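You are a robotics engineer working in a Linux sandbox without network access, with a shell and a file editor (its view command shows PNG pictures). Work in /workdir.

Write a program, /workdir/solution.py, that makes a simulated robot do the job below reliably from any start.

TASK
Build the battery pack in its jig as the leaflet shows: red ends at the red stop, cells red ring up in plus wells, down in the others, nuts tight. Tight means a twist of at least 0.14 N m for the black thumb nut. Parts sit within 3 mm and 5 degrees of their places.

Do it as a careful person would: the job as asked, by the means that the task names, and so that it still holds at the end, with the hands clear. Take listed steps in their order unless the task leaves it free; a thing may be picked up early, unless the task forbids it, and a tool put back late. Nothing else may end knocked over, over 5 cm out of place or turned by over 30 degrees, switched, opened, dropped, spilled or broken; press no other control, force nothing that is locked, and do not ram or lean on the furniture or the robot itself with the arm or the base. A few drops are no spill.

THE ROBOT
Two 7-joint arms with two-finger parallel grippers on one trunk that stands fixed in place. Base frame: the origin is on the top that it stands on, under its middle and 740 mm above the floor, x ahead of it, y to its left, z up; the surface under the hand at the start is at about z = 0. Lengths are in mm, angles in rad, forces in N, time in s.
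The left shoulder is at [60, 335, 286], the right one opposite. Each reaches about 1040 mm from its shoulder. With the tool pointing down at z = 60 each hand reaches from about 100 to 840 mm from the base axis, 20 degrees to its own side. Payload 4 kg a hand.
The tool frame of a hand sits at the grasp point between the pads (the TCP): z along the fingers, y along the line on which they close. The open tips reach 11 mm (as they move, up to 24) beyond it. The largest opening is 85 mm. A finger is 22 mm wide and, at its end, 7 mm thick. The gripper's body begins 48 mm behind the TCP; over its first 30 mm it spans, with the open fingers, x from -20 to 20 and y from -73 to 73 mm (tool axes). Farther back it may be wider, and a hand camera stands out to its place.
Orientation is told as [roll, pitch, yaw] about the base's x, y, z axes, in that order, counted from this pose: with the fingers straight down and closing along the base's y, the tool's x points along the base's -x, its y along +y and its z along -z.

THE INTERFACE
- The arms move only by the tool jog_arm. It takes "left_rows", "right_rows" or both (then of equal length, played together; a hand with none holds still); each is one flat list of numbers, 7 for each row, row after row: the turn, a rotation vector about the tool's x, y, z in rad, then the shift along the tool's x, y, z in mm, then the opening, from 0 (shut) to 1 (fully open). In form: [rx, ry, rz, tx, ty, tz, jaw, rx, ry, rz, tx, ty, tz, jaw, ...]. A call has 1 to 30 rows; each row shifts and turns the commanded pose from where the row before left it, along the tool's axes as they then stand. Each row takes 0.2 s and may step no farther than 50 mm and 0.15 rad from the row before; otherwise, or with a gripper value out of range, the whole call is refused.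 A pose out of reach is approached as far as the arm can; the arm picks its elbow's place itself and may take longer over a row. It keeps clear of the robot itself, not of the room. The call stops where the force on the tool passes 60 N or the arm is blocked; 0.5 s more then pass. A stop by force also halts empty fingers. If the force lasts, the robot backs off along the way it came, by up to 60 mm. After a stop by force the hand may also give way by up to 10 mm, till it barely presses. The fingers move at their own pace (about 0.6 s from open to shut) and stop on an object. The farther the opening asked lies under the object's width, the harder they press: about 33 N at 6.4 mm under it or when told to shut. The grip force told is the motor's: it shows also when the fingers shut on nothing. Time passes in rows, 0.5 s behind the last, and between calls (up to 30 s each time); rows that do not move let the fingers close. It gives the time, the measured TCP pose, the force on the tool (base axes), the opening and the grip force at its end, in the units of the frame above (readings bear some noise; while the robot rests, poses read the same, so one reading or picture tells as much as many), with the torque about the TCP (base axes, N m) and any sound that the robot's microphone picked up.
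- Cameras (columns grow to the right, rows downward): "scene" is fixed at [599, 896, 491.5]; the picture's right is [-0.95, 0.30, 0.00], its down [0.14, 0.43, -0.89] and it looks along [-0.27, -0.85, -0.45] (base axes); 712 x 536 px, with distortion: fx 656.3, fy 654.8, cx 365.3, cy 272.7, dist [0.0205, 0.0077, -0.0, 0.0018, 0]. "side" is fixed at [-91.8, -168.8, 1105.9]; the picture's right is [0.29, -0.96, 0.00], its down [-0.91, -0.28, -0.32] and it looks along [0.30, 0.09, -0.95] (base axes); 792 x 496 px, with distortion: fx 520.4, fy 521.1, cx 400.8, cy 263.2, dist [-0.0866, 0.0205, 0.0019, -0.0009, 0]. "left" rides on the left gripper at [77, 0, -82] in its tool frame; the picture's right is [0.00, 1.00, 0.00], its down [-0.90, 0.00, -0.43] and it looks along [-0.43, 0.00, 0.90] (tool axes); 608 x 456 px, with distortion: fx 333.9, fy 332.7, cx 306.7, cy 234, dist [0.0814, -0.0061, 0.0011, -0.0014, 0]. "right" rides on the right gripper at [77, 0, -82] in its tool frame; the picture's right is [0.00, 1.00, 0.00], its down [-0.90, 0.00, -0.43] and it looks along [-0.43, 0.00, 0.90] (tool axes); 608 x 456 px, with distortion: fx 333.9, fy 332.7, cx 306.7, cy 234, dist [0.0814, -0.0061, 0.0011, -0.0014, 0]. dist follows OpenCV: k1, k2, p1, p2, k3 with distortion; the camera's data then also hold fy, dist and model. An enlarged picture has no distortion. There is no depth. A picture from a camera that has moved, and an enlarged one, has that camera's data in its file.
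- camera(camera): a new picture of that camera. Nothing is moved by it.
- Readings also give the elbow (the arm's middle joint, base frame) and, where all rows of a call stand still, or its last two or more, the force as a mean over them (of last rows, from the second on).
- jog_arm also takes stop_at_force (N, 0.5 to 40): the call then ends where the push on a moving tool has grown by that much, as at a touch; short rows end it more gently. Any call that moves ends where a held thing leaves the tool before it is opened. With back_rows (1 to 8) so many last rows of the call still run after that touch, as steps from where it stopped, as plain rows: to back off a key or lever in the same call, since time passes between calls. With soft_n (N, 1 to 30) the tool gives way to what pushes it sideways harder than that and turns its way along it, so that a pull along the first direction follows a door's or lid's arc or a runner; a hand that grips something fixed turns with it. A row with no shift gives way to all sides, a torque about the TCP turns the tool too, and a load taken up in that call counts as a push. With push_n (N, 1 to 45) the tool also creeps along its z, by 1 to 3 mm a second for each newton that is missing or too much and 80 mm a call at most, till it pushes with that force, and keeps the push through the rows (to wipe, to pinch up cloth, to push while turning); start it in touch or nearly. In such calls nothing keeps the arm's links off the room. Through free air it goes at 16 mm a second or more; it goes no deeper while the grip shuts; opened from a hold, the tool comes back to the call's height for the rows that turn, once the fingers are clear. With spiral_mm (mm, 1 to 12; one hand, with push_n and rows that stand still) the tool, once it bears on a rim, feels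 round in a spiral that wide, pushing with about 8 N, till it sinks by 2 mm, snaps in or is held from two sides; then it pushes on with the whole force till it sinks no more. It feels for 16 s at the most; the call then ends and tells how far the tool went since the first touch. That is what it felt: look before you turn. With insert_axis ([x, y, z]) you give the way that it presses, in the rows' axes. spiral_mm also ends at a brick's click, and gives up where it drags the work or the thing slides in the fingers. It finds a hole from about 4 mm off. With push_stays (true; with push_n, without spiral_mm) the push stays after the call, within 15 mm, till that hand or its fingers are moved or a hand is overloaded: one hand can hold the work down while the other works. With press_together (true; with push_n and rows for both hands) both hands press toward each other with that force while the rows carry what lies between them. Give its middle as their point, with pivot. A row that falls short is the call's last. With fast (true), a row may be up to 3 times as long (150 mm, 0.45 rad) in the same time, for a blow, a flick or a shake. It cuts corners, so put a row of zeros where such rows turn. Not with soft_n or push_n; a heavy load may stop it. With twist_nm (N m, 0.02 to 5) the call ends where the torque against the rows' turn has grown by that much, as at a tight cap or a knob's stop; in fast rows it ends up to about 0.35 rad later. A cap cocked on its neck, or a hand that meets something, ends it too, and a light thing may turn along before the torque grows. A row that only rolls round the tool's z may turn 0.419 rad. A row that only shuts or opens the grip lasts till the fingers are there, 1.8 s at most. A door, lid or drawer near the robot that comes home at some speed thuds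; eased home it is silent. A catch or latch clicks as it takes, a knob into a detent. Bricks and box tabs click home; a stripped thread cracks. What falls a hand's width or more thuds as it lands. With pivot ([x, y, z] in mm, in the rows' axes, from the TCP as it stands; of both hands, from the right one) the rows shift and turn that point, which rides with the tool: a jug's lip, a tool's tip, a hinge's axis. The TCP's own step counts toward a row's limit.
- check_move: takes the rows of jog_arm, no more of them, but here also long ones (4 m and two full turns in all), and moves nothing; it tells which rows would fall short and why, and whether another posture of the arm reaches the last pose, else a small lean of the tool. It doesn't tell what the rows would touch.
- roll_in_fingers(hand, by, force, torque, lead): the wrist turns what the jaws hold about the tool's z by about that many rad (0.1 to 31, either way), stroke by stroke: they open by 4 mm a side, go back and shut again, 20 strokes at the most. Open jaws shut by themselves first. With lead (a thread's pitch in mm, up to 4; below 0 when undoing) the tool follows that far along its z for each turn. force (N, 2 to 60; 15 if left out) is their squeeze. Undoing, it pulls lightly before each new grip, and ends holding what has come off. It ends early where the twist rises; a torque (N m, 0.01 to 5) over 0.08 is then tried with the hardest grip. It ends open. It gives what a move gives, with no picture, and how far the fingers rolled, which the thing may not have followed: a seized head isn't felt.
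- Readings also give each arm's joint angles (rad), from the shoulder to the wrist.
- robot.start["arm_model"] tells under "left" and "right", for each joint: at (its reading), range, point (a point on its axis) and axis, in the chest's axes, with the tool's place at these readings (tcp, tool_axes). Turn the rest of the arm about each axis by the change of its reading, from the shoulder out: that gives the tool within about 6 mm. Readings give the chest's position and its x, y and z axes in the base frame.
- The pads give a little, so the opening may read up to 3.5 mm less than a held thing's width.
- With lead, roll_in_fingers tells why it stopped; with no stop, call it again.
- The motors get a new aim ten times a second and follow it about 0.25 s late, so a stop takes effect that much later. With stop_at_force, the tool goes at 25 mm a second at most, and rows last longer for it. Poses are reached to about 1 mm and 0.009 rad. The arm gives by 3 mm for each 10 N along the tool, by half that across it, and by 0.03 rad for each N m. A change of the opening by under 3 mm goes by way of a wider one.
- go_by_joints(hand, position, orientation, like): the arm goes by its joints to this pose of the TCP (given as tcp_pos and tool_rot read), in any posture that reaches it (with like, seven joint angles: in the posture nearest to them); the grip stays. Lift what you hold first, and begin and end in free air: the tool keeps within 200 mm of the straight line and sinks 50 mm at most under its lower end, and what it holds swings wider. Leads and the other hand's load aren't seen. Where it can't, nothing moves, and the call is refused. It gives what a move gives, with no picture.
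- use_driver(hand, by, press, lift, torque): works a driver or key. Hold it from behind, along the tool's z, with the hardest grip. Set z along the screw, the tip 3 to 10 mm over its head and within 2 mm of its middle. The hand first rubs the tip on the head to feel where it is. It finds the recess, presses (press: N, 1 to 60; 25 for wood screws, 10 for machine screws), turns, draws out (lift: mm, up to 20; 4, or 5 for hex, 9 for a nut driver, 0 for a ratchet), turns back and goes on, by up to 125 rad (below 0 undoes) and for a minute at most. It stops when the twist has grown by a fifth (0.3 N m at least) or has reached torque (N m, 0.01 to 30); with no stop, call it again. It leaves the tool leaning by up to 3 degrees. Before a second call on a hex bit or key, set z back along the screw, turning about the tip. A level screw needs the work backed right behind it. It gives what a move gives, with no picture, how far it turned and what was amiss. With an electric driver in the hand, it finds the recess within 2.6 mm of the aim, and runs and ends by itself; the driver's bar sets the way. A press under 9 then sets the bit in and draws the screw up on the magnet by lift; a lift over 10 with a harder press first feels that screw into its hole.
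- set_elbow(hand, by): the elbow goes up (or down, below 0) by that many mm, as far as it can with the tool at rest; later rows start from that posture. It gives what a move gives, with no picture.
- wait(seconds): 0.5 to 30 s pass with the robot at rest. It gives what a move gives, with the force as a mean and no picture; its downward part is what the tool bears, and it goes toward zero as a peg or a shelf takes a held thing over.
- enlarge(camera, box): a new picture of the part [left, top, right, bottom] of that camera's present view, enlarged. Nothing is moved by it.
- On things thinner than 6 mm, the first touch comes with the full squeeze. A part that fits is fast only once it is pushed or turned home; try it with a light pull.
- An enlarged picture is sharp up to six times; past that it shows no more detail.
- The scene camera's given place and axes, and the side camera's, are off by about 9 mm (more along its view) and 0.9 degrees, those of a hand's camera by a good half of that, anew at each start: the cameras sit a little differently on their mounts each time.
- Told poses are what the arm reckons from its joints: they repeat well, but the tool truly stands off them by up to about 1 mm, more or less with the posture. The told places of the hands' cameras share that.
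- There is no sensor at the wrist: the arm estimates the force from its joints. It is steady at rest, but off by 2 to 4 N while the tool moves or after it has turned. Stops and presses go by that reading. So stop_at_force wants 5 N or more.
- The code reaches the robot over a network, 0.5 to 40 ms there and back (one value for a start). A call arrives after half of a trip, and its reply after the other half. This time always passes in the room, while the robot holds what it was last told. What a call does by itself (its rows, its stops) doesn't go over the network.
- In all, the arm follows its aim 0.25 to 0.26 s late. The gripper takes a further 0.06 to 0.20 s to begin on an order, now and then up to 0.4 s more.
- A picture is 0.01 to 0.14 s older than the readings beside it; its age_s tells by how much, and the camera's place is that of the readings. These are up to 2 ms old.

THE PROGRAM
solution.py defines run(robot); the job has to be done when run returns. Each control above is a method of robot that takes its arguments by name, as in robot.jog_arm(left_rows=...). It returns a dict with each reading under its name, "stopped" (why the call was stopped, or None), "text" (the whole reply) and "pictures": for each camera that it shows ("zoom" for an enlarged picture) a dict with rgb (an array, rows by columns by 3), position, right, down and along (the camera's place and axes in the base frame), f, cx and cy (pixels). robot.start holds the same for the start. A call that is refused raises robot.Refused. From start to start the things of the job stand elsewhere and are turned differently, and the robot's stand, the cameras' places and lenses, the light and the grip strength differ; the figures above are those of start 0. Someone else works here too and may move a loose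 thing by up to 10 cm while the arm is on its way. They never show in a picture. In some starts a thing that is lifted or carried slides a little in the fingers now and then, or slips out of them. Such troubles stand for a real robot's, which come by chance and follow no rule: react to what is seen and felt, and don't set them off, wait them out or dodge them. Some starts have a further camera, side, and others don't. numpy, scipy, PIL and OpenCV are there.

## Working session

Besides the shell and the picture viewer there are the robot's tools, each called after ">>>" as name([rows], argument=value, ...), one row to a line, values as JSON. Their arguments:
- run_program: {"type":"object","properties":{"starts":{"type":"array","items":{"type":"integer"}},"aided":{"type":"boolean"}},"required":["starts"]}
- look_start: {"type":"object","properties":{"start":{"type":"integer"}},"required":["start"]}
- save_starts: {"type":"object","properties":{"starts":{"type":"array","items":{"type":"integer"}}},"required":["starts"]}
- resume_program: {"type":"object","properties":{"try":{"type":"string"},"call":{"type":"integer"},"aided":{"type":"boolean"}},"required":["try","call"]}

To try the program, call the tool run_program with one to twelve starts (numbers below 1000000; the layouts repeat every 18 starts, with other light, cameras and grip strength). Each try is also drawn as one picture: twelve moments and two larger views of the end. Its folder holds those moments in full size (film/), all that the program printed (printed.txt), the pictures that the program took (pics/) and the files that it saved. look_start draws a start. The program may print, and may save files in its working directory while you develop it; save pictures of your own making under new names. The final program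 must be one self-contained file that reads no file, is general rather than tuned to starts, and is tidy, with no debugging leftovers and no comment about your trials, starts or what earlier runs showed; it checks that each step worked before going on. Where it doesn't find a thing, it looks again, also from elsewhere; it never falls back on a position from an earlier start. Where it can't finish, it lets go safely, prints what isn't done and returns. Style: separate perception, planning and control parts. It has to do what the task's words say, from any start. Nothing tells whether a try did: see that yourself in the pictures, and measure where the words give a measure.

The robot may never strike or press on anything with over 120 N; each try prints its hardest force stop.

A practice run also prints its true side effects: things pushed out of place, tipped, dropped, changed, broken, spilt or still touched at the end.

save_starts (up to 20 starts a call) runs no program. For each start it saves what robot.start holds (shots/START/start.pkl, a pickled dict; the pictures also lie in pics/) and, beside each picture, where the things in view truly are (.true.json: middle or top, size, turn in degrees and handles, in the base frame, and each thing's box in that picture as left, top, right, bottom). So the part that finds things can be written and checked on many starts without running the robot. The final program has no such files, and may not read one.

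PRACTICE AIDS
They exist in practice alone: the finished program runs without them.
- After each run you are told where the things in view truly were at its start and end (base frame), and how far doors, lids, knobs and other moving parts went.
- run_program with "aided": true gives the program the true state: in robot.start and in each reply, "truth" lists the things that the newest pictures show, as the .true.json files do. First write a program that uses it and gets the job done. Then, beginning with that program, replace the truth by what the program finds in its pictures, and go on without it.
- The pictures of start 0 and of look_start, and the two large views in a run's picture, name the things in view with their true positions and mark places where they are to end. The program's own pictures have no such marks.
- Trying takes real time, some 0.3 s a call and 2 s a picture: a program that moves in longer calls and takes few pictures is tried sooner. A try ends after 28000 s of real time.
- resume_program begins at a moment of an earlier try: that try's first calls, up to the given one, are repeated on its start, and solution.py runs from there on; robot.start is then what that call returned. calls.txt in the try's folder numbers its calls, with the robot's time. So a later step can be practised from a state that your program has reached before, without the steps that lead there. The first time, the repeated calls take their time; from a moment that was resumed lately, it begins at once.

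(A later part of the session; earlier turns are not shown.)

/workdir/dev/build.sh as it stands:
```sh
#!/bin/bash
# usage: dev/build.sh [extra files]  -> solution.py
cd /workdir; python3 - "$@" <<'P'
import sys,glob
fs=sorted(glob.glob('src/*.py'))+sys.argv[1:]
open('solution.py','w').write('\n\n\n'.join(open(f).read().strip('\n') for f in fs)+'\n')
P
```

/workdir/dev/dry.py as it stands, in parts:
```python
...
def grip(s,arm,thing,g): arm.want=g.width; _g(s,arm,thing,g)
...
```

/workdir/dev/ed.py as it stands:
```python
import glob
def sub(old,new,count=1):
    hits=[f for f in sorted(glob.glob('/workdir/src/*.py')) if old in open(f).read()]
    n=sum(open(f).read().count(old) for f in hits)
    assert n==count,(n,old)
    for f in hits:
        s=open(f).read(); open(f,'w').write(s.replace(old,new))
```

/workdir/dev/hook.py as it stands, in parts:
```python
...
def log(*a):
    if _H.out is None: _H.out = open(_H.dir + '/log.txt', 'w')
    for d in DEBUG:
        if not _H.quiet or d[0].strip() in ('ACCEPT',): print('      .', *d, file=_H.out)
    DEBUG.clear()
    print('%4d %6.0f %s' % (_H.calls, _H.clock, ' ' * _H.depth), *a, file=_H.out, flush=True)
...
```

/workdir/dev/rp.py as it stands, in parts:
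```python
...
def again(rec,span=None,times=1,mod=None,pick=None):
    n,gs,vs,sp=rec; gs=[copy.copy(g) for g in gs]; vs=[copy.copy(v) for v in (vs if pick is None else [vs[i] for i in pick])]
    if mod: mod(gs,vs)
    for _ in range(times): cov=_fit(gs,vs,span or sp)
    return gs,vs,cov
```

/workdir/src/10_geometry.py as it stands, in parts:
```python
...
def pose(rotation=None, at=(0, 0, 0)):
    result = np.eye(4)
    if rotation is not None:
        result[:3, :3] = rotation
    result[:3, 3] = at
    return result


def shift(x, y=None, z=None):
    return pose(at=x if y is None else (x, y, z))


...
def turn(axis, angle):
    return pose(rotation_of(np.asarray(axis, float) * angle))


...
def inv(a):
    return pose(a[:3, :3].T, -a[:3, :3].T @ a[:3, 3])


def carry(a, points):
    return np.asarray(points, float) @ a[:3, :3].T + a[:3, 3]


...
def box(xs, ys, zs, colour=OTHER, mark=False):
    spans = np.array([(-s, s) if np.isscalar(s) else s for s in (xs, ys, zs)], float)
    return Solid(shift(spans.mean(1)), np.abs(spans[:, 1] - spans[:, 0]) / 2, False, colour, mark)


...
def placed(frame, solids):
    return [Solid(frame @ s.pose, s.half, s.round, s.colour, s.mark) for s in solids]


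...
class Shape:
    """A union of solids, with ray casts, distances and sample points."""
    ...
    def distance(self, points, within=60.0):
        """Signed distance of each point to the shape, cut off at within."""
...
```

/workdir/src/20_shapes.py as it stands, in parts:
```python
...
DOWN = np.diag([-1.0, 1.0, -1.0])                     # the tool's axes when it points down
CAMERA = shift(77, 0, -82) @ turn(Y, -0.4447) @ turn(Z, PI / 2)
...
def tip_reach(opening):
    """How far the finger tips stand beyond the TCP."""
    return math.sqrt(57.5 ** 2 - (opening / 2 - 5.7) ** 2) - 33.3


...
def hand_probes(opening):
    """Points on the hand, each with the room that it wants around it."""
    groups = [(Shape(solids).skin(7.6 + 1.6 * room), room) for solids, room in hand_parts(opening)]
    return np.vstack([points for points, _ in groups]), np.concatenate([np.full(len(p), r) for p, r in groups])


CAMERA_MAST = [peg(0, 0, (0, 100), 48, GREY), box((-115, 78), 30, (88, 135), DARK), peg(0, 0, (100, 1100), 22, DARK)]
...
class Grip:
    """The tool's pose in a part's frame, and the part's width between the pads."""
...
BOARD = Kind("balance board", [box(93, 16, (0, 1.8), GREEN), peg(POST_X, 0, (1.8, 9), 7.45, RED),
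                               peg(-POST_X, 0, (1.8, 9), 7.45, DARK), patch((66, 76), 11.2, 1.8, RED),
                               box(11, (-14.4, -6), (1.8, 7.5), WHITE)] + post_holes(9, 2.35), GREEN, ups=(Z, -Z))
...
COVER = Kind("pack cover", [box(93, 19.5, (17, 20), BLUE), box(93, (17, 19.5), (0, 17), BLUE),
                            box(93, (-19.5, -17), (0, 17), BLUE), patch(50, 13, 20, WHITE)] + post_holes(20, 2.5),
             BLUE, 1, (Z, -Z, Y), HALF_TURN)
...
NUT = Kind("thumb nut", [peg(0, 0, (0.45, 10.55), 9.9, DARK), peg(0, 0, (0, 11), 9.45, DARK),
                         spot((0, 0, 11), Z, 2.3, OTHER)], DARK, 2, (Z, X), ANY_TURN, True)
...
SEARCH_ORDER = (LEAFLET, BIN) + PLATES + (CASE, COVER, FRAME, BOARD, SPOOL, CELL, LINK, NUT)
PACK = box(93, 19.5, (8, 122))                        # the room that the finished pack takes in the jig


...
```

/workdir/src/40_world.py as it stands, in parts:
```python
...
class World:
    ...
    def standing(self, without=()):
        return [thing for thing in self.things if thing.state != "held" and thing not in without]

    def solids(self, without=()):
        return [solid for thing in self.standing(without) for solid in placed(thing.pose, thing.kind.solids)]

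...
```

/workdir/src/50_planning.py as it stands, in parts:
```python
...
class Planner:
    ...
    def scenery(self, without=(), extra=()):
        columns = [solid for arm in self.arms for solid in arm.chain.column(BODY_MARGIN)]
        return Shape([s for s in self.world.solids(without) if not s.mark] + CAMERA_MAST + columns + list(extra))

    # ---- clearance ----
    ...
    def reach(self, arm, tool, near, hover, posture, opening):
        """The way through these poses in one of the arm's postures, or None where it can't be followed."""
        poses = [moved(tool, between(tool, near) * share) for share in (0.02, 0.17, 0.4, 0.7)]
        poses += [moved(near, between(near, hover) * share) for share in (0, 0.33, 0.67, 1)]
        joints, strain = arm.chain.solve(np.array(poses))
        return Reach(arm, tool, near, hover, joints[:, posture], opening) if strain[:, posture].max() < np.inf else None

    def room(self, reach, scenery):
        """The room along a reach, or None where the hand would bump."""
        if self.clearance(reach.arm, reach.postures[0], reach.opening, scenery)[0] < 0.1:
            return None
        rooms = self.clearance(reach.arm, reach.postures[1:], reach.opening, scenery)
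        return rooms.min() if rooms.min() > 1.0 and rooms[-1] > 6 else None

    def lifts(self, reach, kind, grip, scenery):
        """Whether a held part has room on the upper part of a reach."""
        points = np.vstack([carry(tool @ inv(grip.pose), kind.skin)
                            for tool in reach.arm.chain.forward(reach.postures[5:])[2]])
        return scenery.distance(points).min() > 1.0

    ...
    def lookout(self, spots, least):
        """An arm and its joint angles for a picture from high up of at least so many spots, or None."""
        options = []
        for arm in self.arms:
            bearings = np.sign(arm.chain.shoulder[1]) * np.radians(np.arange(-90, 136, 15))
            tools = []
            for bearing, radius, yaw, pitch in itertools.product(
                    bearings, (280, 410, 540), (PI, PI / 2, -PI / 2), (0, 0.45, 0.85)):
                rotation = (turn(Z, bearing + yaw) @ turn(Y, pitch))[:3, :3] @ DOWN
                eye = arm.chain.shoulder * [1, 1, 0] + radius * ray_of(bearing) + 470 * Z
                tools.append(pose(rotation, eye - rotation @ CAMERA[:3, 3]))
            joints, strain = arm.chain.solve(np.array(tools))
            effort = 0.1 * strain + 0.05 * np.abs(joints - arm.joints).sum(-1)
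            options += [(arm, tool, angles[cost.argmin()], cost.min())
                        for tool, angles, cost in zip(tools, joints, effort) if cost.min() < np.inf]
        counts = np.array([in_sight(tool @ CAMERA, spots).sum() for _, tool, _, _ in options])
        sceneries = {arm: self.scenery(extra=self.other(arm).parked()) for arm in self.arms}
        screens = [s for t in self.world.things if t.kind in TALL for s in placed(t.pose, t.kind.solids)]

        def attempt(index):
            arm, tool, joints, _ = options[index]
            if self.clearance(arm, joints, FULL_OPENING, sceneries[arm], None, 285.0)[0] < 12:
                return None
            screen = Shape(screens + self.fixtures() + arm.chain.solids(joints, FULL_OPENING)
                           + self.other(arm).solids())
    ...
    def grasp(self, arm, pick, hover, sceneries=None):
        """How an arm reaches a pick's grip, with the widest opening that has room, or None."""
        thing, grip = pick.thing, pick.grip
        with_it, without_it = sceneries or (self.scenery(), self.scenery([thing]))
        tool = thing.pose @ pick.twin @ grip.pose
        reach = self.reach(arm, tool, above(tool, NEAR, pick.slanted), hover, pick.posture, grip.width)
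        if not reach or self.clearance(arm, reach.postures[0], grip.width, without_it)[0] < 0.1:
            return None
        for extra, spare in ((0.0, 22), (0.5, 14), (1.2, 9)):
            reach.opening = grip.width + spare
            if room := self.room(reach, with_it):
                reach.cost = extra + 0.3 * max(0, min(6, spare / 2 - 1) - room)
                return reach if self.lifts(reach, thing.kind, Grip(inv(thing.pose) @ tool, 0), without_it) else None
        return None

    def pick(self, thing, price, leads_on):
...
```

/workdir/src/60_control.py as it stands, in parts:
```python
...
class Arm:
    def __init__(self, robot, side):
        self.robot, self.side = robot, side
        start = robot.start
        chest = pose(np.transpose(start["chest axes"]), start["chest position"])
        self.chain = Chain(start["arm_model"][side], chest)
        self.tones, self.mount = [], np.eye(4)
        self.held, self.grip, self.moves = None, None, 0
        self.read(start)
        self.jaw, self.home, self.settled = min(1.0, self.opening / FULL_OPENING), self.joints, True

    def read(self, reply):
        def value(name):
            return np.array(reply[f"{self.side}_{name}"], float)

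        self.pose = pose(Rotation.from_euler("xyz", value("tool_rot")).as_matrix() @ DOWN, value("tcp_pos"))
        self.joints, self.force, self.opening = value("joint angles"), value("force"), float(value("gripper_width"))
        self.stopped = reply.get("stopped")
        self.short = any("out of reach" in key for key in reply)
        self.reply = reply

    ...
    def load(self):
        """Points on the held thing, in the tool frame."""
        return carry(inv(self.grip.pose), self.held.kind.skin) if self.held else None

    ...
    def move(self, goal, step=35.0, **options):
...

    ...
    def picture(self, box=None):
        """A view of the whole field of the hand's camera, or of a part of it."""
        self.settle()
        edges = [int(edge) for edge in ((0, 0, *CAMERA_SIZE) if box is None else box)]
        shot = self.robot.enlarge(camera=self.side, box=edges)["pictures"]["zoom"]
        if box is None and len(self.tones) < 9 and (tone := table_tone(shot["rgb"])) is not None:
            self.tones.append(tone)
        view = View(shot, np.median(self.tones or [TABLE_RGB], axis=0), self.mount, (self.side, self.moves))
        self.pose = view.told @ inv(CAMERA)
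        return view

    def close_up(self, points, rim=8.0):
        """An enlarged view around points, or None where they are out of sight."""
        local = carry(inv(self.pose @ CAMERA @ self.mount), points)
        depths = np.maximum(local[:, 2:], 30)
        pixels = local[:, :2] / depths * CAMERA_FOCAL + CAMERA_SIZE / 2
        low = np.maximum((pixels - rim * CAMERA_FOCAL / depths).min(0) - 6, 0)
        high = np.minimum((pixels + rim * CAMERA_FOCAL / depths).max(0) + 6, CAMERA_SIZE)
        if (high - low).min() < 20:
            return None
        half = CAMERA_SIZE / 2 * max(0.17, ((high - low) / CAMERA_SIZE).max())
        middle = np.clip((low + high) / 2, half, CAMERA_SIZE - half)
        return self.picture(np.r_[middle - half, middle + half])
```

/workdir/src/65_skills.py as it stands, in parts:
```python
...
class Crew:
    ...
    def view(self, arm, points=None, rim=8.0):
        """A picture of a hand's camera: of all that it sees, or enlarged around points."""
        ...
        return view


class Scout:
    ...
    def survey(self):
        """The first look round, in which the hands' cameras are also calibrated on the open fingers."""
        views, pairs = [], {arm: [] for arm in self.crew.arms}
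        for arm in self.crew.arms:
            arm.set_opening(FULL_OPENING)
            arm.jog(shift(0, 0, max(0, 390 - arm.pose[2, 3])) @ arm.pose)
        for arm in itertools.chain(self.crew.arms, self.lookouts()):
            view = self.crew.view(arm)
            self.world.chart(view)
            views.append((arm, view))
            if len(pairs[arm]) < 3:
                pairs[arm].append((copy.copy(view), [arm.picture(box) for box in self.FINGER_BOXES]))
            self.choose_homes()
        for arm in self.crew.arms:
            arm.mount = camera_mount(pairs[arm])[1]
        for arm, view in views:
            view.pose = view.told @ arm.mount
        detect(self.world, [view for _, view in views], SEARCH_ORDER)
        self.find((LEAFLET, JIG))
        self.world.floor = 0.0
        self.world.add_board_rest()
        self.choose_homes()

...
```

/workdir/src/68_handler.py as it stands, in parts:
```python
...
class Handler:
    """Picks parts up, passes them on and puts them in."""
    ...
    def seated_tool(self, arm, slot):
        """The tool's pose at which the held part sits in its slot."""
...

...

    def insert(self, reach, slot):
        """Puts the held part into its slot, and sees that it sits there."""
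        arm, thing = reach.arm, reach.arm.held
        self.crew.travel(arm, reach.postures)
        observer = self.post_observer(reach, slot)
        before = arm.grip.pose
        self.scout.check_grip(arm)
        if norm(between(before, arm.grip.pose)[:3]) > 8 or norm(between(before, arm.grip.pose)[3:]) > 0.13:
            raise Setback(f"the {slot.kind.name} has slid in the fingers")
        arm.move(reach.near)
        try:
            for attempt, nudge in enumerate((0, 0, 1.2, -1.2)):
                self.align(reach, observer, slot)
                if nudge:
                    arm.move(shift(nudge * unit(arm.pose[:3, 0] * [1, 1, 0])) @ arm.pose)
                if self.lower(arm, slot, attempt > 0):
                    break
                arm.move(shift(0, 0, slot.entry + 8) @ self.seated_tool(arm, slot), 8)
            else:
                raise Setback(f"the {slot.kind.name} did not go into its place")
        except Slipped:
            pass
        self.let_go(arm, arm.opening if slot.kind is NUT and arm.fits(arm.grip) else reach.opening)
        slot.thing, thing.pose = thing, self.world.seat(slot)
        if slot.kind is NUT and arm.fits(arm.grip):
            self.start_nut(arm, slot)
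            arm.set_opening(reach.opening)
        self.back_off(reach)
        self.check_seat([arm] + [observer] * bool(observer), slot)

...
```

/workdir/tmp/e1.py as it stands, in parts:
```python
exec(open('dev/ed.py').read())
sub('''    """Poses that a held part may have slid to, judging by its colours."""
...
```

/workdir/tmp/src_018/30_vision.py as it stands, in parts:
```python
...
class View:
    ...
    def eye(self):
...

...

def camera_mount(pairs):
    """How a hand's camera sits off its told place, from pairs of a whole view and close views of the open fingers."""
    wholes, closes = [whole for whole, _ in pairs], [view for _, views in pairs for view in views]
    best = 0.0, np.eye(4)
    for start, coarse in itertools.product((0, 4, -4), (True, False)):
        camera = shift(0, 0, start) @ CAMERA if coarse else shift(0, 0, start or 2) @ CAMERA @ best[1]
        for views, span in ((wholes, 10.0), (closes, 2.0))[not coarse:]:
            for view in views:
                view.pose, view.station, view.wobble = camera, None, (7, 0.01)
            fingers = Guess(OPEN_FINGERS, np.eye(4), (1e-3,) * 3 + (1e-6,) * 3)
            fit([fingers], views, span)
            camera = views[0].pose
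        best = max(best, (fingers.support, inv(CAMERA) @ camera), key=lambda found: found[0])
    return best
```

```bash
cd /workdir; cp -r src tmp/src_022; grep -n "def standing" -A8 src/40_world.py; grep -n "def solids" -A8 src/40_world.py; cat > tmp/e2.py <<'E'
exec(open('dev/ed.py').read())
# the told camera mount, and readings that agree with it
sub('''        self.tones, self.mount = [], np.eye(4)
        self.held, self.grip, self.moves = None, None, 0
        self.read(start)
''','''        self.tones, self.mount = [], np.eye(4)
        self.bias = np.zeros(3)                       # of the readings against the steadier places of the camera
        self.held, self.grip, self.moves = None, None, 0
        self.read(start)
        self.camera = CAMERA @ shift(0, 0, carry(inv(self.pose @ CAMERA), start["pictures"][side]["position"])[2])
''')
sub('''        self.pose = pose(Rotation.from_euler("xyz", value("tool_rot")).as_matrix() @ DOWN, value("tcp_pos"))
''','''        axes = Rotation.from_euler("xyz", value("tool_rot")).as_matrix() @ DOWN
        self.pose = pose(axes, value("tcp_pos") - self.bias)
''')
sub('''        self.pose = view.told @ inv(CAMERA)
''','''        read, self.pose = self.pose, view.told @ inv(self.camera)
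        self.bias = self.bias + 0.4 * (read - self.pose)[:3, 3]
''')
sub('inv(self.pose @ CAMERA @ self.mount)','inv(self.pose @ self.camera @ self.mount)')
sub('def camera_mount(pairs):','def camera_mount(told, pairs):')
sub('camera = shift(0, 0, start) @ CAMERA if coarse else shift(0, 0, start or 2) @ CAMERA @ best[1]','camera = shift(0, 0, start) @ told if coarse else shift(0, 0, start or 2) @ told @ best[1]')
sub('''(fingers.support, inv(CAMERA) @ camera), key=lambda found: found[0])
    return best
''','''(fingers.support, inv(told) @ camera), key=lambda found: found[0])
    return best[1]
''')
sub('camera_mount(pairs[arm])[1]','camera_mount(arm.camera, pairs[arm])')
# thin shells
sub('''PACK = box(93, 19.5, (8, 122))                        # the room that the finished pack takes in the jig''',
'''PACK = box(93, 19.5, (8, 122))                        # the room that the finished pack takes in the jig
HOLLOWS = {COVER: [box(93, 19.5, (0, 20))], BOARD: [box(93, 16, (-8, 0))]}      # under thin plates: no room for a finger''')
sub('''        return Shape([s for s in self.world.solids(without) if not s.mark] + CAMERA_MAST + columns + list(extra))
''','''        hollows = [s for thing in self.world.standing(without) for s in placed(thing.pose, HOLLOWS.get(thing.kind, []))]
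        return Shape([s for s in self.world.solids(without) if not s.mark] + hollows + CAMERA_MAST + columns + [*extra])
''')
sub('''        """How an arm reaches a pick's grip, with the widest opening that has room, or None."""''','''        """How an arm reaches a pick's grip, with the opening that leaves most room, or None."""''')
sub('''        for extra, spare in ((0.0, 22), (0.5, 14), (1.2, 9)):
            reach.opening = grip.width + spare
            if room := self.room(reach, with_it):
                reach.cost = extra + 0.3 * max(0, min(6, spare / 2 - 1) - room)
                return reach if self.lifts(reach, thing.kind, Grip(inv(thing.pose) @ tool, 0), without_it) else None
        return None
''','''        options = []
        for extra, spare in ((0.0, 22), (0.5, 14), (1.2, 9)):
            opening = reach.opening = grip.width + spare
            if room := self.room(reach, with_it):
                shutting = tool @ shift(0, 0, tip_reach(grip.width) - tip_reach(opening))
                brushes = any(without_it.distance(carry(shutting @ shift(0, aside, 0), hand_probes(round(opening))[0]))
                              .min() < 0 for aside in (-2, 2))
                options.append((extra + 1.3 * brushes + 0.3 * max(0, min(6, spare / 2 - 1) - room), opening))
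                if not brushes:
                    break
        if not options or not self.lifts(reach, thing.kind, Grip(inv(thing.pose) @ tool, 0), without_it):
            return None
        reach.cost, reach.opening = min(options)
        return reach
''')
# a nut may have caught
sub('''                arm.move(shift(0, 0, slot.entry + 8) @ self.seated_tool(arm, slot), 8)
            else:''','''                self.withdraw(arm, slot)
            else:''')
sub('''    def insert(self, reach, slot):''','''    def withdraw(self, arm, slot):
        """Lifts a part off its slot again. A nut is first turned back: on the thread, it would lift the pack."""
        clear = shift(0, 0, slot.entry + 8) @ self.seated_tool(arm, slot)
        if slot.kind is NUT:
            arm.move(arm.part_pose @ turn(Z, 1.0) @ arm.grip.pose)
            arm.move(shift(0, 0, clear[2, 3] - arm.pose[2, 3]) @ arm.pose, 8)
        arm.move(clear, 8)

    def insert(self, reach, slot):''')
E
python3 tmp/e2.py; awk 'length>120' src/*.py; grep -n "camera_mount\|CAMERA" dev/dry.py dev/off.py dev/t_detect.py dev/hook.py; cat dev/all_dry.sh; sed -n 1,80p dev/dry.py
```

```text
64:    def standing(self, without=()):
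65-        return [thing for thing in self.things if thing.state != "held" and thing not in without]
66-
67-    def solids(self, without=()):
68-        return [solid for thing in self.standing(without) for solid in placed(thing.pose, thing.kind.solids)]
69-
70-    def seat(self, slot):
71-        return self.of(slot.base)[0].pose @ slot.seat
72-
67:    def solids(self, without=()):
68-        return [solid for thing in self.standing(without) for solid in placed(thing.pose, thing.kind.solids)]
69-
70-    def seat(self, slot):
71-        return self.of(slot.base)[0].pose @ slot.seat
72-
73-    def base(self, slot):
74-        """What a slot's part is set on: those things, and their shape as one."""
75-        first = self.of(slot.base)[0]
HOLLOWS = {COVER: [box(93, 19.5, (0, 20))], BOARD: [box(93, 16, (-8, 0))]}      # under thin plates: no room for a finger
dev/off.py:26:        M={s:camera_mount([(View(r['shot'],tones[s]),[View(p,tones[s]) for p in r['fingers']]) for r in d['views'] if r['side']==s and r['fingers']]) for s in tones}; pickle.dump(M,open(f,'wb'))
export OMP_NUM_THREADS=1; cd /workdir; (timeout 550 python3 dev/dry.py 0 1 2 3 4 5 6 7 8 > tmp/y1.txt 2>&1 & timeout 550 python3 dev/dry.py 9 10 11 12 13 14 15 16 17 > tmp/y2.txt 2>&1; wait); cat tmp/y1.txt tmp/y2.txt | uniq -c | cut -c6-420
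# planning-only dry run: python3 dev/dry.py N... [-v]
exec(open('dev/off.py').read())
V='-v' in sys.argv; KINDS={k.name:k for k in SEARCH_ORDER}; CPU={}
def timed(name):
    f=getattr(Planner,name)
    def g(*a,**k):
        t=time.process_time(); r=f(*a,**k); CPU[name]=CPU.get(name,0)+time.process_time()-t; return r
    setattr(Planner,name,g)
for n in('supply','route','put','handover','set_down','viewpoint','in_the_way','grasp'): timed(n)
def jog(s,goal,step=35,**o):
    if o.get('stop_at_force',99)<9: goal=shift(0,0,7 if o['stop_at_force']==8 else 4)@goal
    for k in range(1,5):
        j,st=s.chain.solve(moved(s.pose,between(s.pose,goal)*k/4)[None]); d=np.where(np.isfinite(st[0]),np.abs(j[0]-s.joints).max(1),np.inf)
        if d.min()>1.2: s.short=True; s.stopped=None; LOG.append('SHORT'); return False
        s.joints=j[0,d.argmin()]
    s.pose=goal; s.short=False; return True
def swing_to(s,j,d=0): CPU['swing']=CPU.get('swing',0)+.8+3*np.abs(j-s.joints).max(); s.joints=np.array(j); s.pose=s.chain.forward(j)[2]; return True
def set_opening(s,o): s.opening=20 if o==12 else o if o else s.want
Arm.jog,Arm.swing_to,Arm.set_opening,Arm.settle=jog,swing_to,set_opening,lambda s:None
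Arm.roll=lambda s,by,t:(15.0,False) if t<.1 else (0.1,True)
_g=Handler.grip
def grip(s,arm,thing,g): arm.want=g.width; _g(s,arm,thing,g)
Handler.grip=grip
for n in('check_around','check_target','check_again','check_grip','sight_slot','find','look_at'): setattr(Scout,n,lambda *a:None)
Scout.sight_handover=lambda s,g,t:g.part_pose; Scout.sight_seat=lambda s,a,slot:np.eye(4); Scout.sight_nut=lambda s,a,n:n.pose[:3,3]
def wrapm(name,fmt):
    f=getattr(Handler,name)
    def g(s,*a):
        LOG.append(fmt(*a)); V and print(LOG[-1],flush=True); r=f(s,*a)
        if name=='post_observer' and not r: LOG.append('NOOBS')
        return r
    setattr(Handler,name,g)
ln=lambda t:'' if lean_of(t)<.2 else '/%d'%math.degrees(lean_of(t))
wrapm('pick',lambda p:f"{p.thing.kind.name.split()[-1]}:{p.reach.arm.side[0]}{ln(p.reach.tool)}"+('' if p.reach.opening-p.grip.width>20 else '!%d'%(p.reach.opening-p.grip.width))+(f" {p.thing.middle.round()}" if V else ''))
wrapm('insert',lambda r,s:'>'+ln(r.tool)); wrapm('hand_over',lambda h:'H'); wrapm('set_down',lambda r:'DOWN'+ln(r.tool)); wrapm('tighten',lambda s:'T'); wrapm('post_observer',lambda r,s:'')
_r=Planner.route
def route(s,arm,goal,thorough=False):
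    r=_r(s,arm,goal,thorough)
    if thorough: LOG.append('RRT%d'%len(r or []))
    if r is None and thorough and '-r' in sys.argv:
        o=s.other(arm); sc=s.scenery(extra=o.solids()+o.cargo()); J=np.linspace(arm.joints,goal,9)
        print('NOROUTE',arm.side,arm.joints,goal,arm.pose[:3,3].round(),arm.chain.forward(goal)[2][:3,3].round(),'other',o.at_home,o.pose[:3,3].round(),'\n  all',s.clearance(arm,J,arm.opening,sc,arm.load()).round(),'other',s.clearance(arm,J,arm.opening,Shape(o.solids()),arm.load()).round(),'room',s.clearance(arm,J,arm.opening,Shape([]),arm.load()).round(),flush=True)
    return r
Planner.route=route
for n in map(int,[a for a in sys.argv[1:] if a[0]!='-']):
    LOG=[]; CPU.clear(); W,plan,arms,views,M=survey(n); W.things=[Thing(KINDS[k],p) for k,p in load(f'tmp/world{n}.pkl')]; W.floor=0.; W.add_board_rest()
    if len(W.of(NUT))<2: W.things.append(Thing(NUT,P(215,655,5,0,31)))
    J=Job(arms[0].robot); J.crew.arms[:]=arms; J.crew.world=J.world=J.scout.world=J.handler.world=J.plan.world=W
    J.scout.choose_homes(); J.scout.survey=lambda:None; t=time.process_time(); J.run(); J.finish()
    print(n,'DONE' if not J.undone() else 'UNDONE','%.0fs'%(time.process_time()-t),' '.join(l for l in LOG if l),{k:round(v) for k,v in CPU.items() if v>4},flush=True)
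```

```bash
cd /workdir; python3 - <<'E'
exec(open('dev/ed.py').read())
sub('''[box(93, 16, (-8, 0))]}      # under thin plates: no room for a finger''','''[box(93, 16, (-8, 0))]}    # under thin plates, and shut to fingers''')
s=open('dev/off.py').read(); s=s.replace("M={s:camera_mount([(","M={s:(1,camera_mount(CAMERA,[(").replace("and r['fingers']]) for s in tones}","and r['fingers']])) for s in tones}"); open('dev/off.py','w').write(s)
E
awk 'length>120' src/*.py; sed -n 1,40p dev/off.py | cut -c1-220; cat > dev/exp6.py <<'E'
_restore=restore
def restore(p,r):
    j=_restore(p,r)
    for a in j.crew.arms:
        if not hasattr(a,'bias'):
            a.bias=np.zeros(3); a.camera=CAMERA
    return j
_l2=Handler.lower; _n=[0]
def lower2(s,arm,slot,again):
    _n[0]+=1
    if _n[0]==3: arm.move(shift(3.2,0,0)@arm.pose)
    r=_l2(s,arm,slot,again); log('EXP lower',_n[0],r,arm.bias.round(2))
    return r and _n[0]>3
Handler.lower=lower2
_rows=Arm.rows
def rows(s,*a,**k):
    r=_rows(s,*a,**k); log('    rows ->',s.pose[:3,3].round(1),s.force,s.opening); return r
Arm.rows=rows
E
ls runs/022_start29/ck08*; bash dev/all_dry.sh
```

```text
import glob,pickle,warnings
for f in sorted(glob.glob('/workdir/src/*.py')): exec(compile(open(f).read(),f,'exec'))
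exec(open('/workdir/dev/tools.py').read())
def P(x,y,z,yaw=0,pitch=0): return shift(x,y,z)@turn(Z,math.radians(yaw))@turn(Y,math.radians(pitch))
class FakeRobot:
    class Refused(Exception): pass
    def __init__(s,n): s.start=load(f'/workdir/shots/{n}/start.pkl')
    def camera(s,camera): return s.start
import os
NAMES={'case':CASE,'frame':FRAME,'board':BOARD,'cover':COVER,'cell':CELL,'link':LINK,'nut':NUT,'leaflet':LEAFLET,'bin':BIN,'reel':SPOOL}
def truth(n):
    T={}
    for f in glob.glob(f'/workdir/shots/{n%18}/pics/*.true.json')+glob.glob(f'/workdir/shots/{n%18+18}/pics/*.true.json'):
        d=json.load(open(f)); d=d if isinstance(d,list) else d.get('things',d)
        for t in d:
            k=CELL_HOLDER if t['name']=='cell holder' else PARTS_HOLDER if 'holder' in t['name'] else NAMES[t['name'].split()[-1]]
            if not any(k is a and norm(np.subtract(c,t['centre']))<6 for a,c in T): T[(k,tuple(t['centre']))]=t
    return [(k,t) for (k,_),t in T.items()]
def survey(n,cache=True):
    d=load(glob.glob(f'/workdir/runs/01[123]_start{n}/survey.pkl')[0]); r=FakeRobot.__new__(FakeRobot); r.start=d['start']
    arms=[Arm(r,s) for s in('left','right')]; W=World(d['ground']); plan=Planner(W,arms); views=[]
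    tones={a.side:np.median([t for t in (table_tone(r['shot']['rgb']) for r in d['views'] if r['side']==a.side) if t is not None][:9],axis=0) for a in arms}
    f=f'/workdir/tmp/mount{n}.pkl'
    if cache and os.path.exists(f): M=load(f)
    else:
        M={s:(1,camera_mount(CAMERA,[(View(r['shot'],tones[s]),[View(p,tones[s]) for p in r['fingers']]) for r in d['views'] if r['side']==s and r['fingers']])) for s in tones}; pickle.dump(M,open(f,'wb'))
    for a in arms: a.mount=M[a.side][1]; a.tones=[tones[a.side]]
    for k,r in enumerate(d['views']):
        for a,st in zip(arms,r['state']): a.pose,a.joints,a.opening=st
        v=View(r['shot'],tones[r['side']],M[r['side']][1],k); v.robot=[s for a in arms for s in a.solids()]+plan.fixtures(); W.chart(v); views.append(v)
    return W,plan,arms,views,M
COL=np.array([(60,70,20),(128,128,128),(0,0,0),(255,255,255),(0,0,255),(0,160,255),(0,70,160),(255,0,0),(170,255,120),(0,160,0),(255,0,255)],np.uint8)
runs/022_start29/ck0803.pkl
runs/022_start29/ck0819.pkl
runs/022_start29/ck0848.pkl
runs/022_start29/ck0859.pkl
runs/022_start29/ck0872.pkl
runs/022_start29/ck0888.pkl
 1 Traceback (most recent call last):
 1   File "/workdir/dev/dry.py", line 46, in <module>
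 1     LOG=[]; CPU.clear(); W,plan,arms,views,M=survey(n); W.things=[Thing(KINDS[k],p) for k,p in load(f'tmp/world{n}.pkl')]; W.floor=0.; W.add_board_rest()
 1                                              ~~~~~~^^^
 1   File "<string>", line 21, in survey
 1   File "/workdir/src/60_control.py", line 23, in __init__
 1     self.camera = CAMERA @ shift(0, 0, carry(inv(self.pose @ CAMERA), start["pictures"][side]["position"])[2])
 1                                                                       ~~~~~^^^^^^^^^^^^
 1 KeyError: 'pictures'
 1 Traceback (most recent call last):
 1   File "/workdir/dev/dry.py", line 46, in <module>
 1     LOG=[]; CPU.clear(); W,plan,arms,views,M=survey(n); W.things=[Thing(KINDS[k],p) for k,p in load(f'tmp/world{n}.pkl')]; W.floor=0.; W.add_board_rest()
 1                                              ~~~~~~^^^
 1   File "<string>", line 21, in survey
 1   File "/workdir/src/60_control.py", line 23, in __init__
 1     self.camera = CAMERA @ shift(0, 0, carry(inv(self.pose @ CAMERA), start["pictures"][side]["position"])[2])
 1                                                                       ~~~~~^^^^^^^^^^^^
 1 KeyError: 'pictures'
```

```bash
cd /workdir; python3 - <<'E'
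s=open('dev/off.py').read()
s=s.replace("r.start=d['start']\n","r.start=dict(d['start'],pictures=load(f'/workdir/shots/{n}/start.pkl')['pictures'])\n"); open('dev/off.py','w').write(s)
E
bash dev/all_dry.sh
```

```text
 1 0 DONE 19s case:r > cell:l > cell:l > cell:l > cell:l H > cell:l H > cell:r H > frame:l > link:l > link:l > link:l/31 DOWN/45 link:r > board:l > cover:l > nut:r > nut:r > T T {'supply': 6, 'route': 6, 'swing': 335, 'viewpoint': 4, 'handover': 5}
 1 1 DONE 32s frame:l DOWN cell:l/36 DOWN/45 case:l > cell:l > cell:l > cell:l > cell:l H > cell:l H > cell:l H > frame:r > link:l > link:r > link:r/17 > board:l > cover:l > nut:r/30 DOWN/29 nut:r > nut:r/30 DOWN/29 nut:l > T T {'grasp': 6, 'set_down': 6, 'route': 8, 'swing': 346, 'supply': 13, 'viewpoint': 7, 'handover': 7}
 1 2 DONE 25s case:r > cell:r > cell:l > cell:l > cell:l H > cell:l H > cell:r H > frame:r > link:l > link:l > link:r/19 >/15 board:l > cover:l > nut:r > nut:r/30 DOWN/29 nut:r > T T {'grasp': 6, 'supply': 12, 'route': 6, 'swing': 348, 'viewpoint': 5, 'handover': 7}
 1 3 DONE 20s case:r > cell:l > cell:l > cell:l > cell:l H > cell:r H > cell:l/14 H > frame:r > link:l > link:r > link:l/44 DOWN/45 link:r > board:l > cover:l > nut:r > nut:r/15 DOWN/14 nut:r > T T {'supply': 6, 'route': 8, 'swing': 345, 'viewpoint': 7}
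 1 4 DONE 19s case:l > cell:l > cell:l > cell:l > cell:l H > cell:l H > cell:l H > frame:r > link:l > link:r/14 >/15 link:l/30!14 >/30 board:l > cover:r > nut:r > nut:l/14 DOWN/14 nut:l > T T {'supply': 6, 'route': 7, 'swing': 330, 'viewpoint': 7, 'handover': 5}
 1 5 DONE 110s case:l/13 >/15 cell:l > cell:l > cell:r > cell:r/14 H > cell:r/14 H > cell:r/15 H > frame:l/14 >/15 link:l > link:l > link:r/29 >/30 board:l/15 >/14 cover:r > nut:l > nut:l > T T {'supply': 93, 'swing': 329, 'handover': 101}
 1 6 DONE 84s frame:r DOWN case:r > cell:r > cell:r > cell:l > cell:l H > cell:r DOWN cell:l H > cell:r/15 RRT3 H > frame:l > link:l > link:l > link:l > board:r > cover:r > nut:r/29 DOWN/29 nut:r > nut:r/29!14 DOWN/29 nut:r > T T {'grasp': 10, 'set_down': 21, 'route': 5, 'swing': 386, 'supply': 48, 'handover': 43}
 1 7 DONE 14s link:l DOWN case:r > cell:l > cell:l > cell:l > cell:l H > cell:r H > cell:l H > frame:r > link:r > link:r > link:r > board:l > cover:l > nut:r > nut:r > T T {'route': 6, 'swing': 346, 'viewpoint': 4}
 1 8 DONE 19s case:r > cell:l > cell:l > cell:l > cell:r H > cell:r H > cell:l H > frame:l > link:l > link:r > link:r > board:l > cover:l > nut:r > nut:l/44 DOWN/45 nut:r > T T {'supply': 8, 'route': 5, 'swing': 335, 'handover': 6}
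 1 9 DONE 29s frame:l DOWN case:r > cell:l > cell:l > cell:l > cell:l H > cell:l H > cell:l H > frame:r > link:l > link:l > link:l/45 DOWN/45 link:l/29 DOWN/49 link:l > board:l > cover:l > nut:l > nut:r/30 DOWN/29 nut:r > T T {'grasp': 5, 'set_down': 5, 'route': 7, 'swing': 378, 'supply': 10, 'viewpoint': 5, 'handover': 8}
 1 10 DONE 24s link:l DOWN case:l > cell:l > cell:l > cell:l > cell:l H RRT3 > cell:r H > cell:l H > frame:l > link:l > link:l > link:l > board:l > cover:r > nut:r > nut:l/15 DOWN/14 nut:l > T T {'grasp': 7, 'route': 7, 'swing': 329, 'supply': 10, 'viewpoint': 5, 'handover': 4}
 1 11 DONE 31s frame:l DOWN case:r > cell:r > cell:r > cell:l > cell:l H > cell:r H > cell:l H > frame:r > link:l/14 >/15 link:l/14 >/15 link:r/29 >/30 board:r!9 > cover:r > nut:r > nut:l > T T {'route': 7, 'swing': 336, 'supply': 14, 'viewpoint': 6, 'handover': 16}
 1 12 DONE 20s link:r/15 DOWN/14 case:r > cell:l > cell:l > cell:l > cell:l H > cell:l H > cell:l/15 H > frame:r > link:r > link:l > link:l/14 >/15 board:l > cover:l > nut:r > nut:r/14 DOWN/14 nut:r > T T {'route': 5, 'swing': 315, 'supply': 7}
 1 13 DONE 20s link:r DOWN case:l > cell:l > cell:l > cell:l > cell:l H > cell:l H RRT2 > cell:r/15 H > frame:r > link:r > link:l > link:l > board:l > cover:l > nut:r/14 DOWN/14 nut:r > nut:r/15 DOWN/14 nut:r > T T {'grasp': 5, 'route': 4, 'swing': 411, 'supply': 9}
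 1 14 DONE 27s cell:l DOWN case:l > cell:l > cell:l > cell:l > cell:l H > cell:l H > cell:r H > frame:r > link:l > link:l > link:r/14 >/15 board:l RRT2 > cover:l > nut:l > nut:l/29 DOWN/29 nut:r > T T {'route': 9, 'swing': 357, 'supply': 9, 'viewpoint': 7, 'handover': 11}
 1 15 DONE 26s link:l DOWN case:l > cell:l > cell:l > cell:l > cell:l H > cell:l H > cell:r H > frame:l/16 > link:l > link:r > link:r > board:l > cover:l/17 >/14 nut:r/30 RRT2 DOWN/29 nut:r > nut:l/44 DOWN/45 nut:r > T T {'set_down': 5, 'route': 8, 'swing': 363, 'supply': 9, 'viewpoint': 7, 'handover': 5}
 1 16 DONE 27s frame:r DOWN case:r > cell:r > cell:l > cell:l > cell:l H > cell:l H > cell:l/15 H RRT2 > frame:r > link:l > link:l > link:l/14!14 >/14 board:l > cover:l > nut:l/15 > nut:l/14 DOWN/14 nut:l > T T {'route': 5, 'swing': 357, 'supply': 16, 'handover': 14}
 1 17 DONE 24s case:r > cell:r > cell:r > cell:r > cell:l H > cell:r H > cell:l H > frame:r > link:l/14 >/14 link:l > link:l/30 DOWN/49 link:r > board:r > cover:r/12 >/14 nut:r > nut:l > T T {'supply': 7, 'route': 9, 'swing': 359, 'viewpoint': 7, 'handover': 7}
```

```bash
cd /workdir; echo /workdir/runs/022_start29/ck0819.pkl > dev/resume; dev/build.sh dev/hook.py dev/exp6.py
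```

```text
(no output)
```

>>> resume_program(try="022_start29", call=819)

```text
start 29: the program ran to its end; ended at 3493 s after 1763 calls; force stops 0; side effects: none; picture: runs/023_start29/film.png
truly, at the start (base frame, mm): cell case middle [331.0, -581.0, 60.0], turned -70.0 degrees; white cell frame middle [301.0, -306.0, 16.0], turned 178.0 degrees; green balance board middle [195.0, -630.0, 23.0], turned 110.0 degrees; blue pack cover middle [167.0, -723.0, 16.0], turned 109.0 degrees; red-ringed cell middle [304.0, 133.0, 35.0], turned -28.0 degrees; red-ringed cell middle [351.0, -4.0, 41.0], turned -68.0 degrees; red-ringed cell middle [360.0, -116.0, 41.0], turned 25.0 degrees; red-ringed cell middle [546.0, 99.0, 35.0], turned -102.0 degrees; red-ringed cell middle [526.0, -93.0, 35.0], turned -139.0 degrees; red-ringed cell middle [476.0, -180.0, 35.0], turned -50.0 degrees; orange cell link middle [69.0, -221.0, 7.0], turned 75.0 degrees; orange cell link middle [228.0, -202.0, 7.0], turned 43.0 degrees; orange cell link middle [156.0, -281.0, 7.0], turned -149.0 degrees; black thumb nut middle [277.0, -5.0, 12.0], turned -117.0 degrees; black thumb nut middle [278.0, -251.0, 6.0], turned 120.0 degrees; leaflet middle [674.0, -258.0, 133.0], turned -92.0 degrees
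truly, at the end (base frame, mm): cell case middle [360.0, -310.0, 62.0], turned -90.0 degrees; white cell frame middle [360.0, -310.0, 77.0], turned -90.0 degrees; green balance board middle [360.0, -310.0, 101.0], turned -90.0 degrees; blue pack cover middle [360.0, -310.0, 99.0], turned -91.0 degrees; red-ringed cell middle [360.0, -248.0, 47.0], turned -24.0 degrees; red-ringed cell middle [360.0, -348.0, 47.0], turned -128.0 degrees; red-ringed cell middle [359.0, -373.0, 47.0], turned -31.0 degrees; red-ringed cell middle [360.0, -298.0, 47.0], turned 87.0 degrees; red-ringed cell middle [360.0, -273.0, 47.0], turned 180.0 degrees; red-ringed cell middle [360.0, -323.0, 47.0], turned -71.0 degrees; orange cell link middle [360.0, -310.0, 89.0], turned 90.0 degrees; orange cell link middle [360.0, -360.0, 89.0], turned -90.0 degrees; black thumb nut middle [360.0, -226.0, 116.0], turned 59.0 degrees; black thumb nut middle [360.0, -394.0, 115.0], turned 119.0 degrees; pack parts holder middle [227.0, -618.0, 9.0], turned -70.0 degrees
the nut at the white end: the thumb nut does not sit in its place
the nut at the white end: the thumb nut is not where it was
the nut at the white end: no thumb nut is to be seen
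the nut at the white end: the thumb nut is not where it was
the nut at the white end: the thumb nut is not where it was
the nut at the white end: the thumb nut is not where it was
the nut at the white end: the thumb nut is not where it was
the nut at the white end: no thumb nut is to be seen
the nut at the white end: no thumb nut is to be seen
the nut at the white end: the thumb nut is not where it was
the nut at the white end: the thumb nut is not where it was
the nut at the white end: the thumb nut is not where it was
the nut at the white end: the thumb nut is not where it was
the nut at the white end: the thumb nut is not where it was
UNDONE ['the nut at the white end', 'tightening the nut at the red end', 'tightening the nut at the white end'] clock 3492.6
```

```bash
cd /workdir; grep -v "^      \." runs/023_start29/log.txt | cut -c1-170 | sed 's/; the commanded.*//' | head -120
```

```text
 819      0  WORLD leaflet@[ 663.9 -259.4  100. ]^0 bin@[680.9 285.4  34.8]^0 cell holder@[370.2 -32.2   4.2]^0 parts holder@[ 227.7 -618.9    2.8]^0 jig@[ 360.8 -310.6  
 819      0  mounts [ -3.1   0.1 -10.1  12.5 -10.  -29.2] [ -0.2  -0.9  -6.2 -12.6   8.4   4.4]
 819      0  insert left[ 363. -227.  137.]/2 op28 the nut at the white end
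 821   1347   post_observer left[ 363. -227.  137.]/2 op28 the nut at the white end
 822   1352      -> right 
 822   1352   check_grip left
 824   1353      fit sup 0.87/84 [ -1.6   0.3  -1.   -1.8 -14.7   0. ] cam [ 0. -0.  0. -0. -0. -0.]
 825   1354       rows -> [ 362.8 -227.3  167.8] [0.6 0.4 0. ] 19.6
 825   1354   sight_slot left right the nut at the white end
 830   1356      fit sup 0.81/133 [-0.   0.4 -0.4  5.  -1.3 -0.1] sup 0.84/641 [ 0.1  0.  -0.1 -0.3 -0.2  0.6] cam [-0.8  1.5  0.1 -1.8 -1.3  3. ]
 831   1361       rows -> [ 360.7 -226.5  145. ] [-0.5  0.9  0.5] 19.6
 831   1361   sight_slot left right the nut at the white end
 835   1362      fit sup 0.80/131 [ 0.   0.1 -0.1  2.7 -1.5  0. ] sup 0.86/615 [ 0.  -0.  -0.  -0.5 -0.1  0.6] cam [-0.4  1.  -0.3 -1.5 -0.1  2.3]
 836   1366       rows -> [ 360.9 -225.2  145. ] [-0.6 -0.3  0.2] 19.6
 836   1366   sight_slot left right the nut at the white end
 840   1367      fit sup 0.77/127 [ 0.   0.2 -0.2  2.7 -1.1 -0.1] sup 0.86/622 [ 0.  -0.  -0.  -0.3 -0.1  0.5] cam [-0.4  1.  -0.2 -1.5 -0.1  2.4]
 840   1367   lower left the nut at the white end False
 841   1372      ! jog_arm stopped in row 10 (left hand): the force on the tool changed by as much as was asked
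 841   1372        rows -> [ 361.2 -226.3  137.9] [-0.3 -2.1 -1.2] 18.5
 841   1372      height over seat 3.9 [-0.3 -2.1 -1.2]
 841   1372   EXP lower 1 True [-0.13 -0.32  0.87]
 842   1374       rows -> [ 360.9 -224.5  139.3] [-0.3 -2.5  0. ] 18.5
 843   1375       rows -> [ 362.  -223.8  148.8] [ 1.6  0.4 -0.8] 18.5
 844   1378       rows -> [ 360.4 -224.9  150.3] [ 0.7  0.2 -1.2] 18.5
 844   1378   sight_slot left right the nut at the white end
 848   1379      fit sup 0.74/122 [ 0.   0.3 -0.3  3.7 -3.4  0.1] sup 0.88/643 [ 0.   0.  -0.1 -0.2 -0.   0.6] cam [-0.5  1.4 -0.1 -1.8 -0.4  2.6]
 849   1382       rows -> [ 360.3 -225.2  144.7] [0.3 0.3 1.7] 18.5
 849   1382   sight_slot left right the nut at the white end
 853   1383      fit sup 0.75/123 [ 0.   0.1 -0.1 -0.  -3.3  0. ] sup 0.86/627 [ 0.  -0.1  0.  -0.9 -0.1  0.5] cam [-0.4  0.9 -0.1 -1.4 -0.3  1.9]
 853   1383   lower left the nut at the white end True
 854   1389      ! jog_arm stopped in row 9 (left hand): the force on the tool changed by as much as was asked
 854   1389        rows -> [ 360.5 -225.8  137.7] [ 0.1 -0.4  1.4] 18.5
 854   1389      height over seat 4.5 [ 0.1 -0.4  1.4]
 854   1389   EXP lower 2 True [-0.17 -0.33  0.99]
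 855   1391       rows -> [ 361.4 -223.4  138.1] [-1.6 -0.6 -2.1] 19.3
 856   1392       rows -> [ 361.7 -222.1  148.5] [-0.8  1.7  0.3] 18.5
 857   1394       rows -> [ 360.5 -225.2  148.1] [-1.1 -0.3 -1.2] 18.5
 857   1394   sight_slot left right the nut at the white end
 861   1396      fit sup 0.72/107 [ 0.   0.3 -0.3  4.  -4.1 -0. ] sup 0.90/645 [ 0.  -0.  -0.  -0.1 -0.1  0.4] cam [-0.4  1.3 -0.2 -2.  -0.   2.4]
 861   1396      -> None 11s
 862   1408       rows -> [ 360.5 -221.   145.3] [ 0.8  0.5 -0.1] 18.5
 862   1408   sight_slot left right the nut at the white end
 866   1409      fit sup 0.73/110 [ 0.   0.1 -0.1  0.4 -3.1  0. ] sup 0.86/628 [ 0.  -0.1  0.  -0.9 -0.1  0.5] cam [-0.2  0.7 -0.  -0.9  0.1  1.6]
 867   1412       rows -> [ 360.7 -222.6  144.8] [1.2 0.5 0.3] 18.5
 868   1413       rows -> [ 364.1 -222.1  145. ] [ 1.1 -0.2  1.2] 18.5
 868   1413   lower left the nut at the white end True
 869   1415      ! jog_arm stopped in row 9 (left hand): the force on the tool changed by as much as was asked
 869   1415        rows -> [ 364.  -223.   140.3] [0.7 0.7 1.4] 18.5
 869   1415      height over seat 7.2 [0.7 0.7 1.4]
 869   1415   EXP lower 3 False [-0.23 -0.21  1.07]
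 870   1417       rows -> [ 361.  -222.6  140.2] [-0.4  1.2 -0.2] 18.5
 871   1418       rows -> [ 361.4 -222.2  149.2] [-0.5  1.9 -0.6] 18.5
 872   1420       rows -> [ 360.5 -220.4  148.3] [0.1 0.4 0.2] 18.5
 872   1420   sight_slot left right the nut at the white end
 876   1422      fit sup 0.74/111 [ 0.   0.2 -0.2  1.7 -3.3  0. ] sup 0.86/638 [ 0.  -0.  -0.  -0.6 -0.1  0.5] cam [-0.3  0.9 -0.1 -1.2  0.   2. ]
 877   1426       rows -> [ 360.8 -221.2  144.5] [-1.1  0.8  0.2] 18.5
 877   1426   sight_slot left right the nut at the white end
 881   1427      fit sup 0.75/112 [ 0.   0.1 -0.1  0.7 -3.1  0. ] sup 0.86/631 [ 0.  -0.1  0.  -1.  -0.2  0.5] cam [-0.3  0.8 -0.1 -1.3 -0.1  1.7]
 882   1431       rows -> [ 360.9 -219.6  145. ] [-0.2  0.  -0.4] 18.5
 882   1431   lower left the nut at the white end True
 883   1433      ! jog_arm stopped in row 11 (left hand): the force on the tool changed by as much as was asked
 883   1433        rows -> [ 360.4 -221.3  137.7] [0.5 0.5 1. ] 18.5
 883   1433      height over seat 4.6 [0.5 0.5 1. ]
 883   1433   EXP lower 4 True [ 0.01 -0.38  1.08]
 884   1434       rows -> [ 360.2 -219.4  138.1] [ 0.5 -0.1 -0.6] 18.5
 885   1496     ! roll_in_fingers None {'fingers rolled': 11.886}
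 886   1562     ! roll_in_fingers None {'fingers rolled': 12.566}
 887   1563       rows -> [ 360.7 -227.2  137. ] [ 1.  -3.8 -0.1] 28.8
 888   1564       rows -> [ 359.6 -227.6  161.1] [ 0.7 -4.4 -1.4] 28.8
 889   1565       rows -> [ 362.9 -227.5  166.7] [ 0.6 -4.3 -1. ] 28.8
 890   1566       rows -> [ 362.5 -227.   174.9] [ 1.1 -5.  -1.3] 28.8
 891   1567       rows -> [ 362.6 -227.   174.6] [ 0.4 -4.3 -1.1] 85.1
 891   1567   check_seat left,right the nut at the white end
 891   1567    sight_seat left,right the nut at the white end
 894   1568       fit sup 0.49/27 [  0.6  -0.2  -0.7   2.9 -14.9   0. ] sup 0.85/546 [ 0.1 -0.1  0.1 -1.4  3.8  4.8] cam [-0.2 -0.2 -0.3  2.6  1.9  5.5]
 896   1579    sight_seat left,right the nut at the white end
 900   1581       fit sup 0.49/33 [ 2.4  0.9  2.8 -6.2 -8.9 -0. ] sup 0.64/243 [-0.6 -0.2 -0.7  1.1  1.4 -2.2] cam [-0.3 -0.   0.3  0.3 -0.7  2.8]
 900   1581  SETBACK the thumb nut does not sit in its place | check_seat < insert < deliver
 900   1581  find cell case,pack cover,cell frame,balance board,cell,cell link,thumb nut
 914   1590  pick thumb nut@[ 317.6 -543.    13.3]^14 right[ 319. -538.   34.]/14 op42
 915   1596   check_target right thumb nut@[ 317.6 -543.    13.3]^14
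 918   1597      fit sup 0.26/27 [ 1.3 -1.7 -0.  -0.   0.   0. ] cam [-0.  0.  0.  0.  0. -0.]
 918   1597      -> thumb nut@[ 318.9 -544.7   11.2]^0
 918   1597  SETBACK the thumb nut is not where it was | check_target < pick < fetch
 918   1597  find cell case,pack cover,cell frame,balance board,cell,cell link,thumb nut
1064   1748     -> None 24s
1064   1748  SETBACK no thumb nut is to be seen | fetch
1066   1753  find thumb nut
1218   1927     -> None 28s
1218   1927  look_at thumb nut@[ 384.8 -283.5   10.7]^94
1219   1933   check_target right thumb nut@[ 384.8 -283.5   10.7]^94
1222   1934      fit sup 0.48/51 [  0.1   0.4   0.  -41.3  -1.4  61.7] cam [-0. -0. -0.  0. -0. -0.]
1222   1934      -> thumb nut@[ 388.9 -282.6   18.3]^86
1222   1934  SETBACK the thumb nut is not where it was | check_target < look_at < fetch
1222   1934  find cell case,pack cover,cell frame,balance board,cell,cell link,thumb nut
1341   2066     -> None 16s
1341   2066  pick thumb nut@[ 353.4 -508.2    5.4]^0 right[ 353. -508.   29.]/0 op42
1342   2071   check_target right thumb nut@[ 353.4 -508.2    5.4]^0
1344   2072      -> thumb nut@[ 353.4 -508.2    5.4]^0
1344   2072  SETBACK the thumb nut is not where it was | check_target < pick < fetch
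1344   2072  find cell case,pack cover,cell frame,balance board,cell,cell link,thumb nut
1475   2209     -> None 18s
1475   2209  pick thumb nut@[449.7 -32.4   9.9]^115 left[448. -33.  33.]/5 op42
1476   2219   check_target left thumb nut@[449.7 -32.4   9.9]^115
1479   2220      fit sup 0.30/18 [   0.    -0.7    0.    27.5   13.9 -180. ] cam [-0.  0. -0.  0. -0.  0.]
1479   2220      -> thumb nut@[454.1 -31.8  16.9]^110
1479   2220  SETBACK the thumb nut is not where it was | check_target < pick < fetch
1481   2230  find cell case,pack cover,cell frame,balance board,cell,cell link,thumb nut
1582   2350     -> None 15s
1582   2350  look_at thumb nut@[ 382.6 -279.9   10.7]^81
1583   2355   check_target right thumb nut@[ 382.6 -279.9   10.7]^81
1586   2356      fit sup 0.28/18 [  0.3  -0.1   0.   -1.6 -10.5 -80.2] cam [-0.  0. -0.  0.  0.  0.]
1586   2356      -> thumb nut@[ 377.4 -278.3   11.1]^85
1586   2356  SETBACK the thumb nut is not where it was | check_target < look_at < fetch
1586   2356  find cell case,pack cover,cell frame,balance board,cell,cell link,thumb nut
1764   2519     -> None 26s
1764   2519  SETBACK no thumb nut is to be seen | fetch
1764   2519  find thumb nut
1931   2722     -> None 26s
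1931   2722  SETBACK no thumb nut is to be seen | fetch
```

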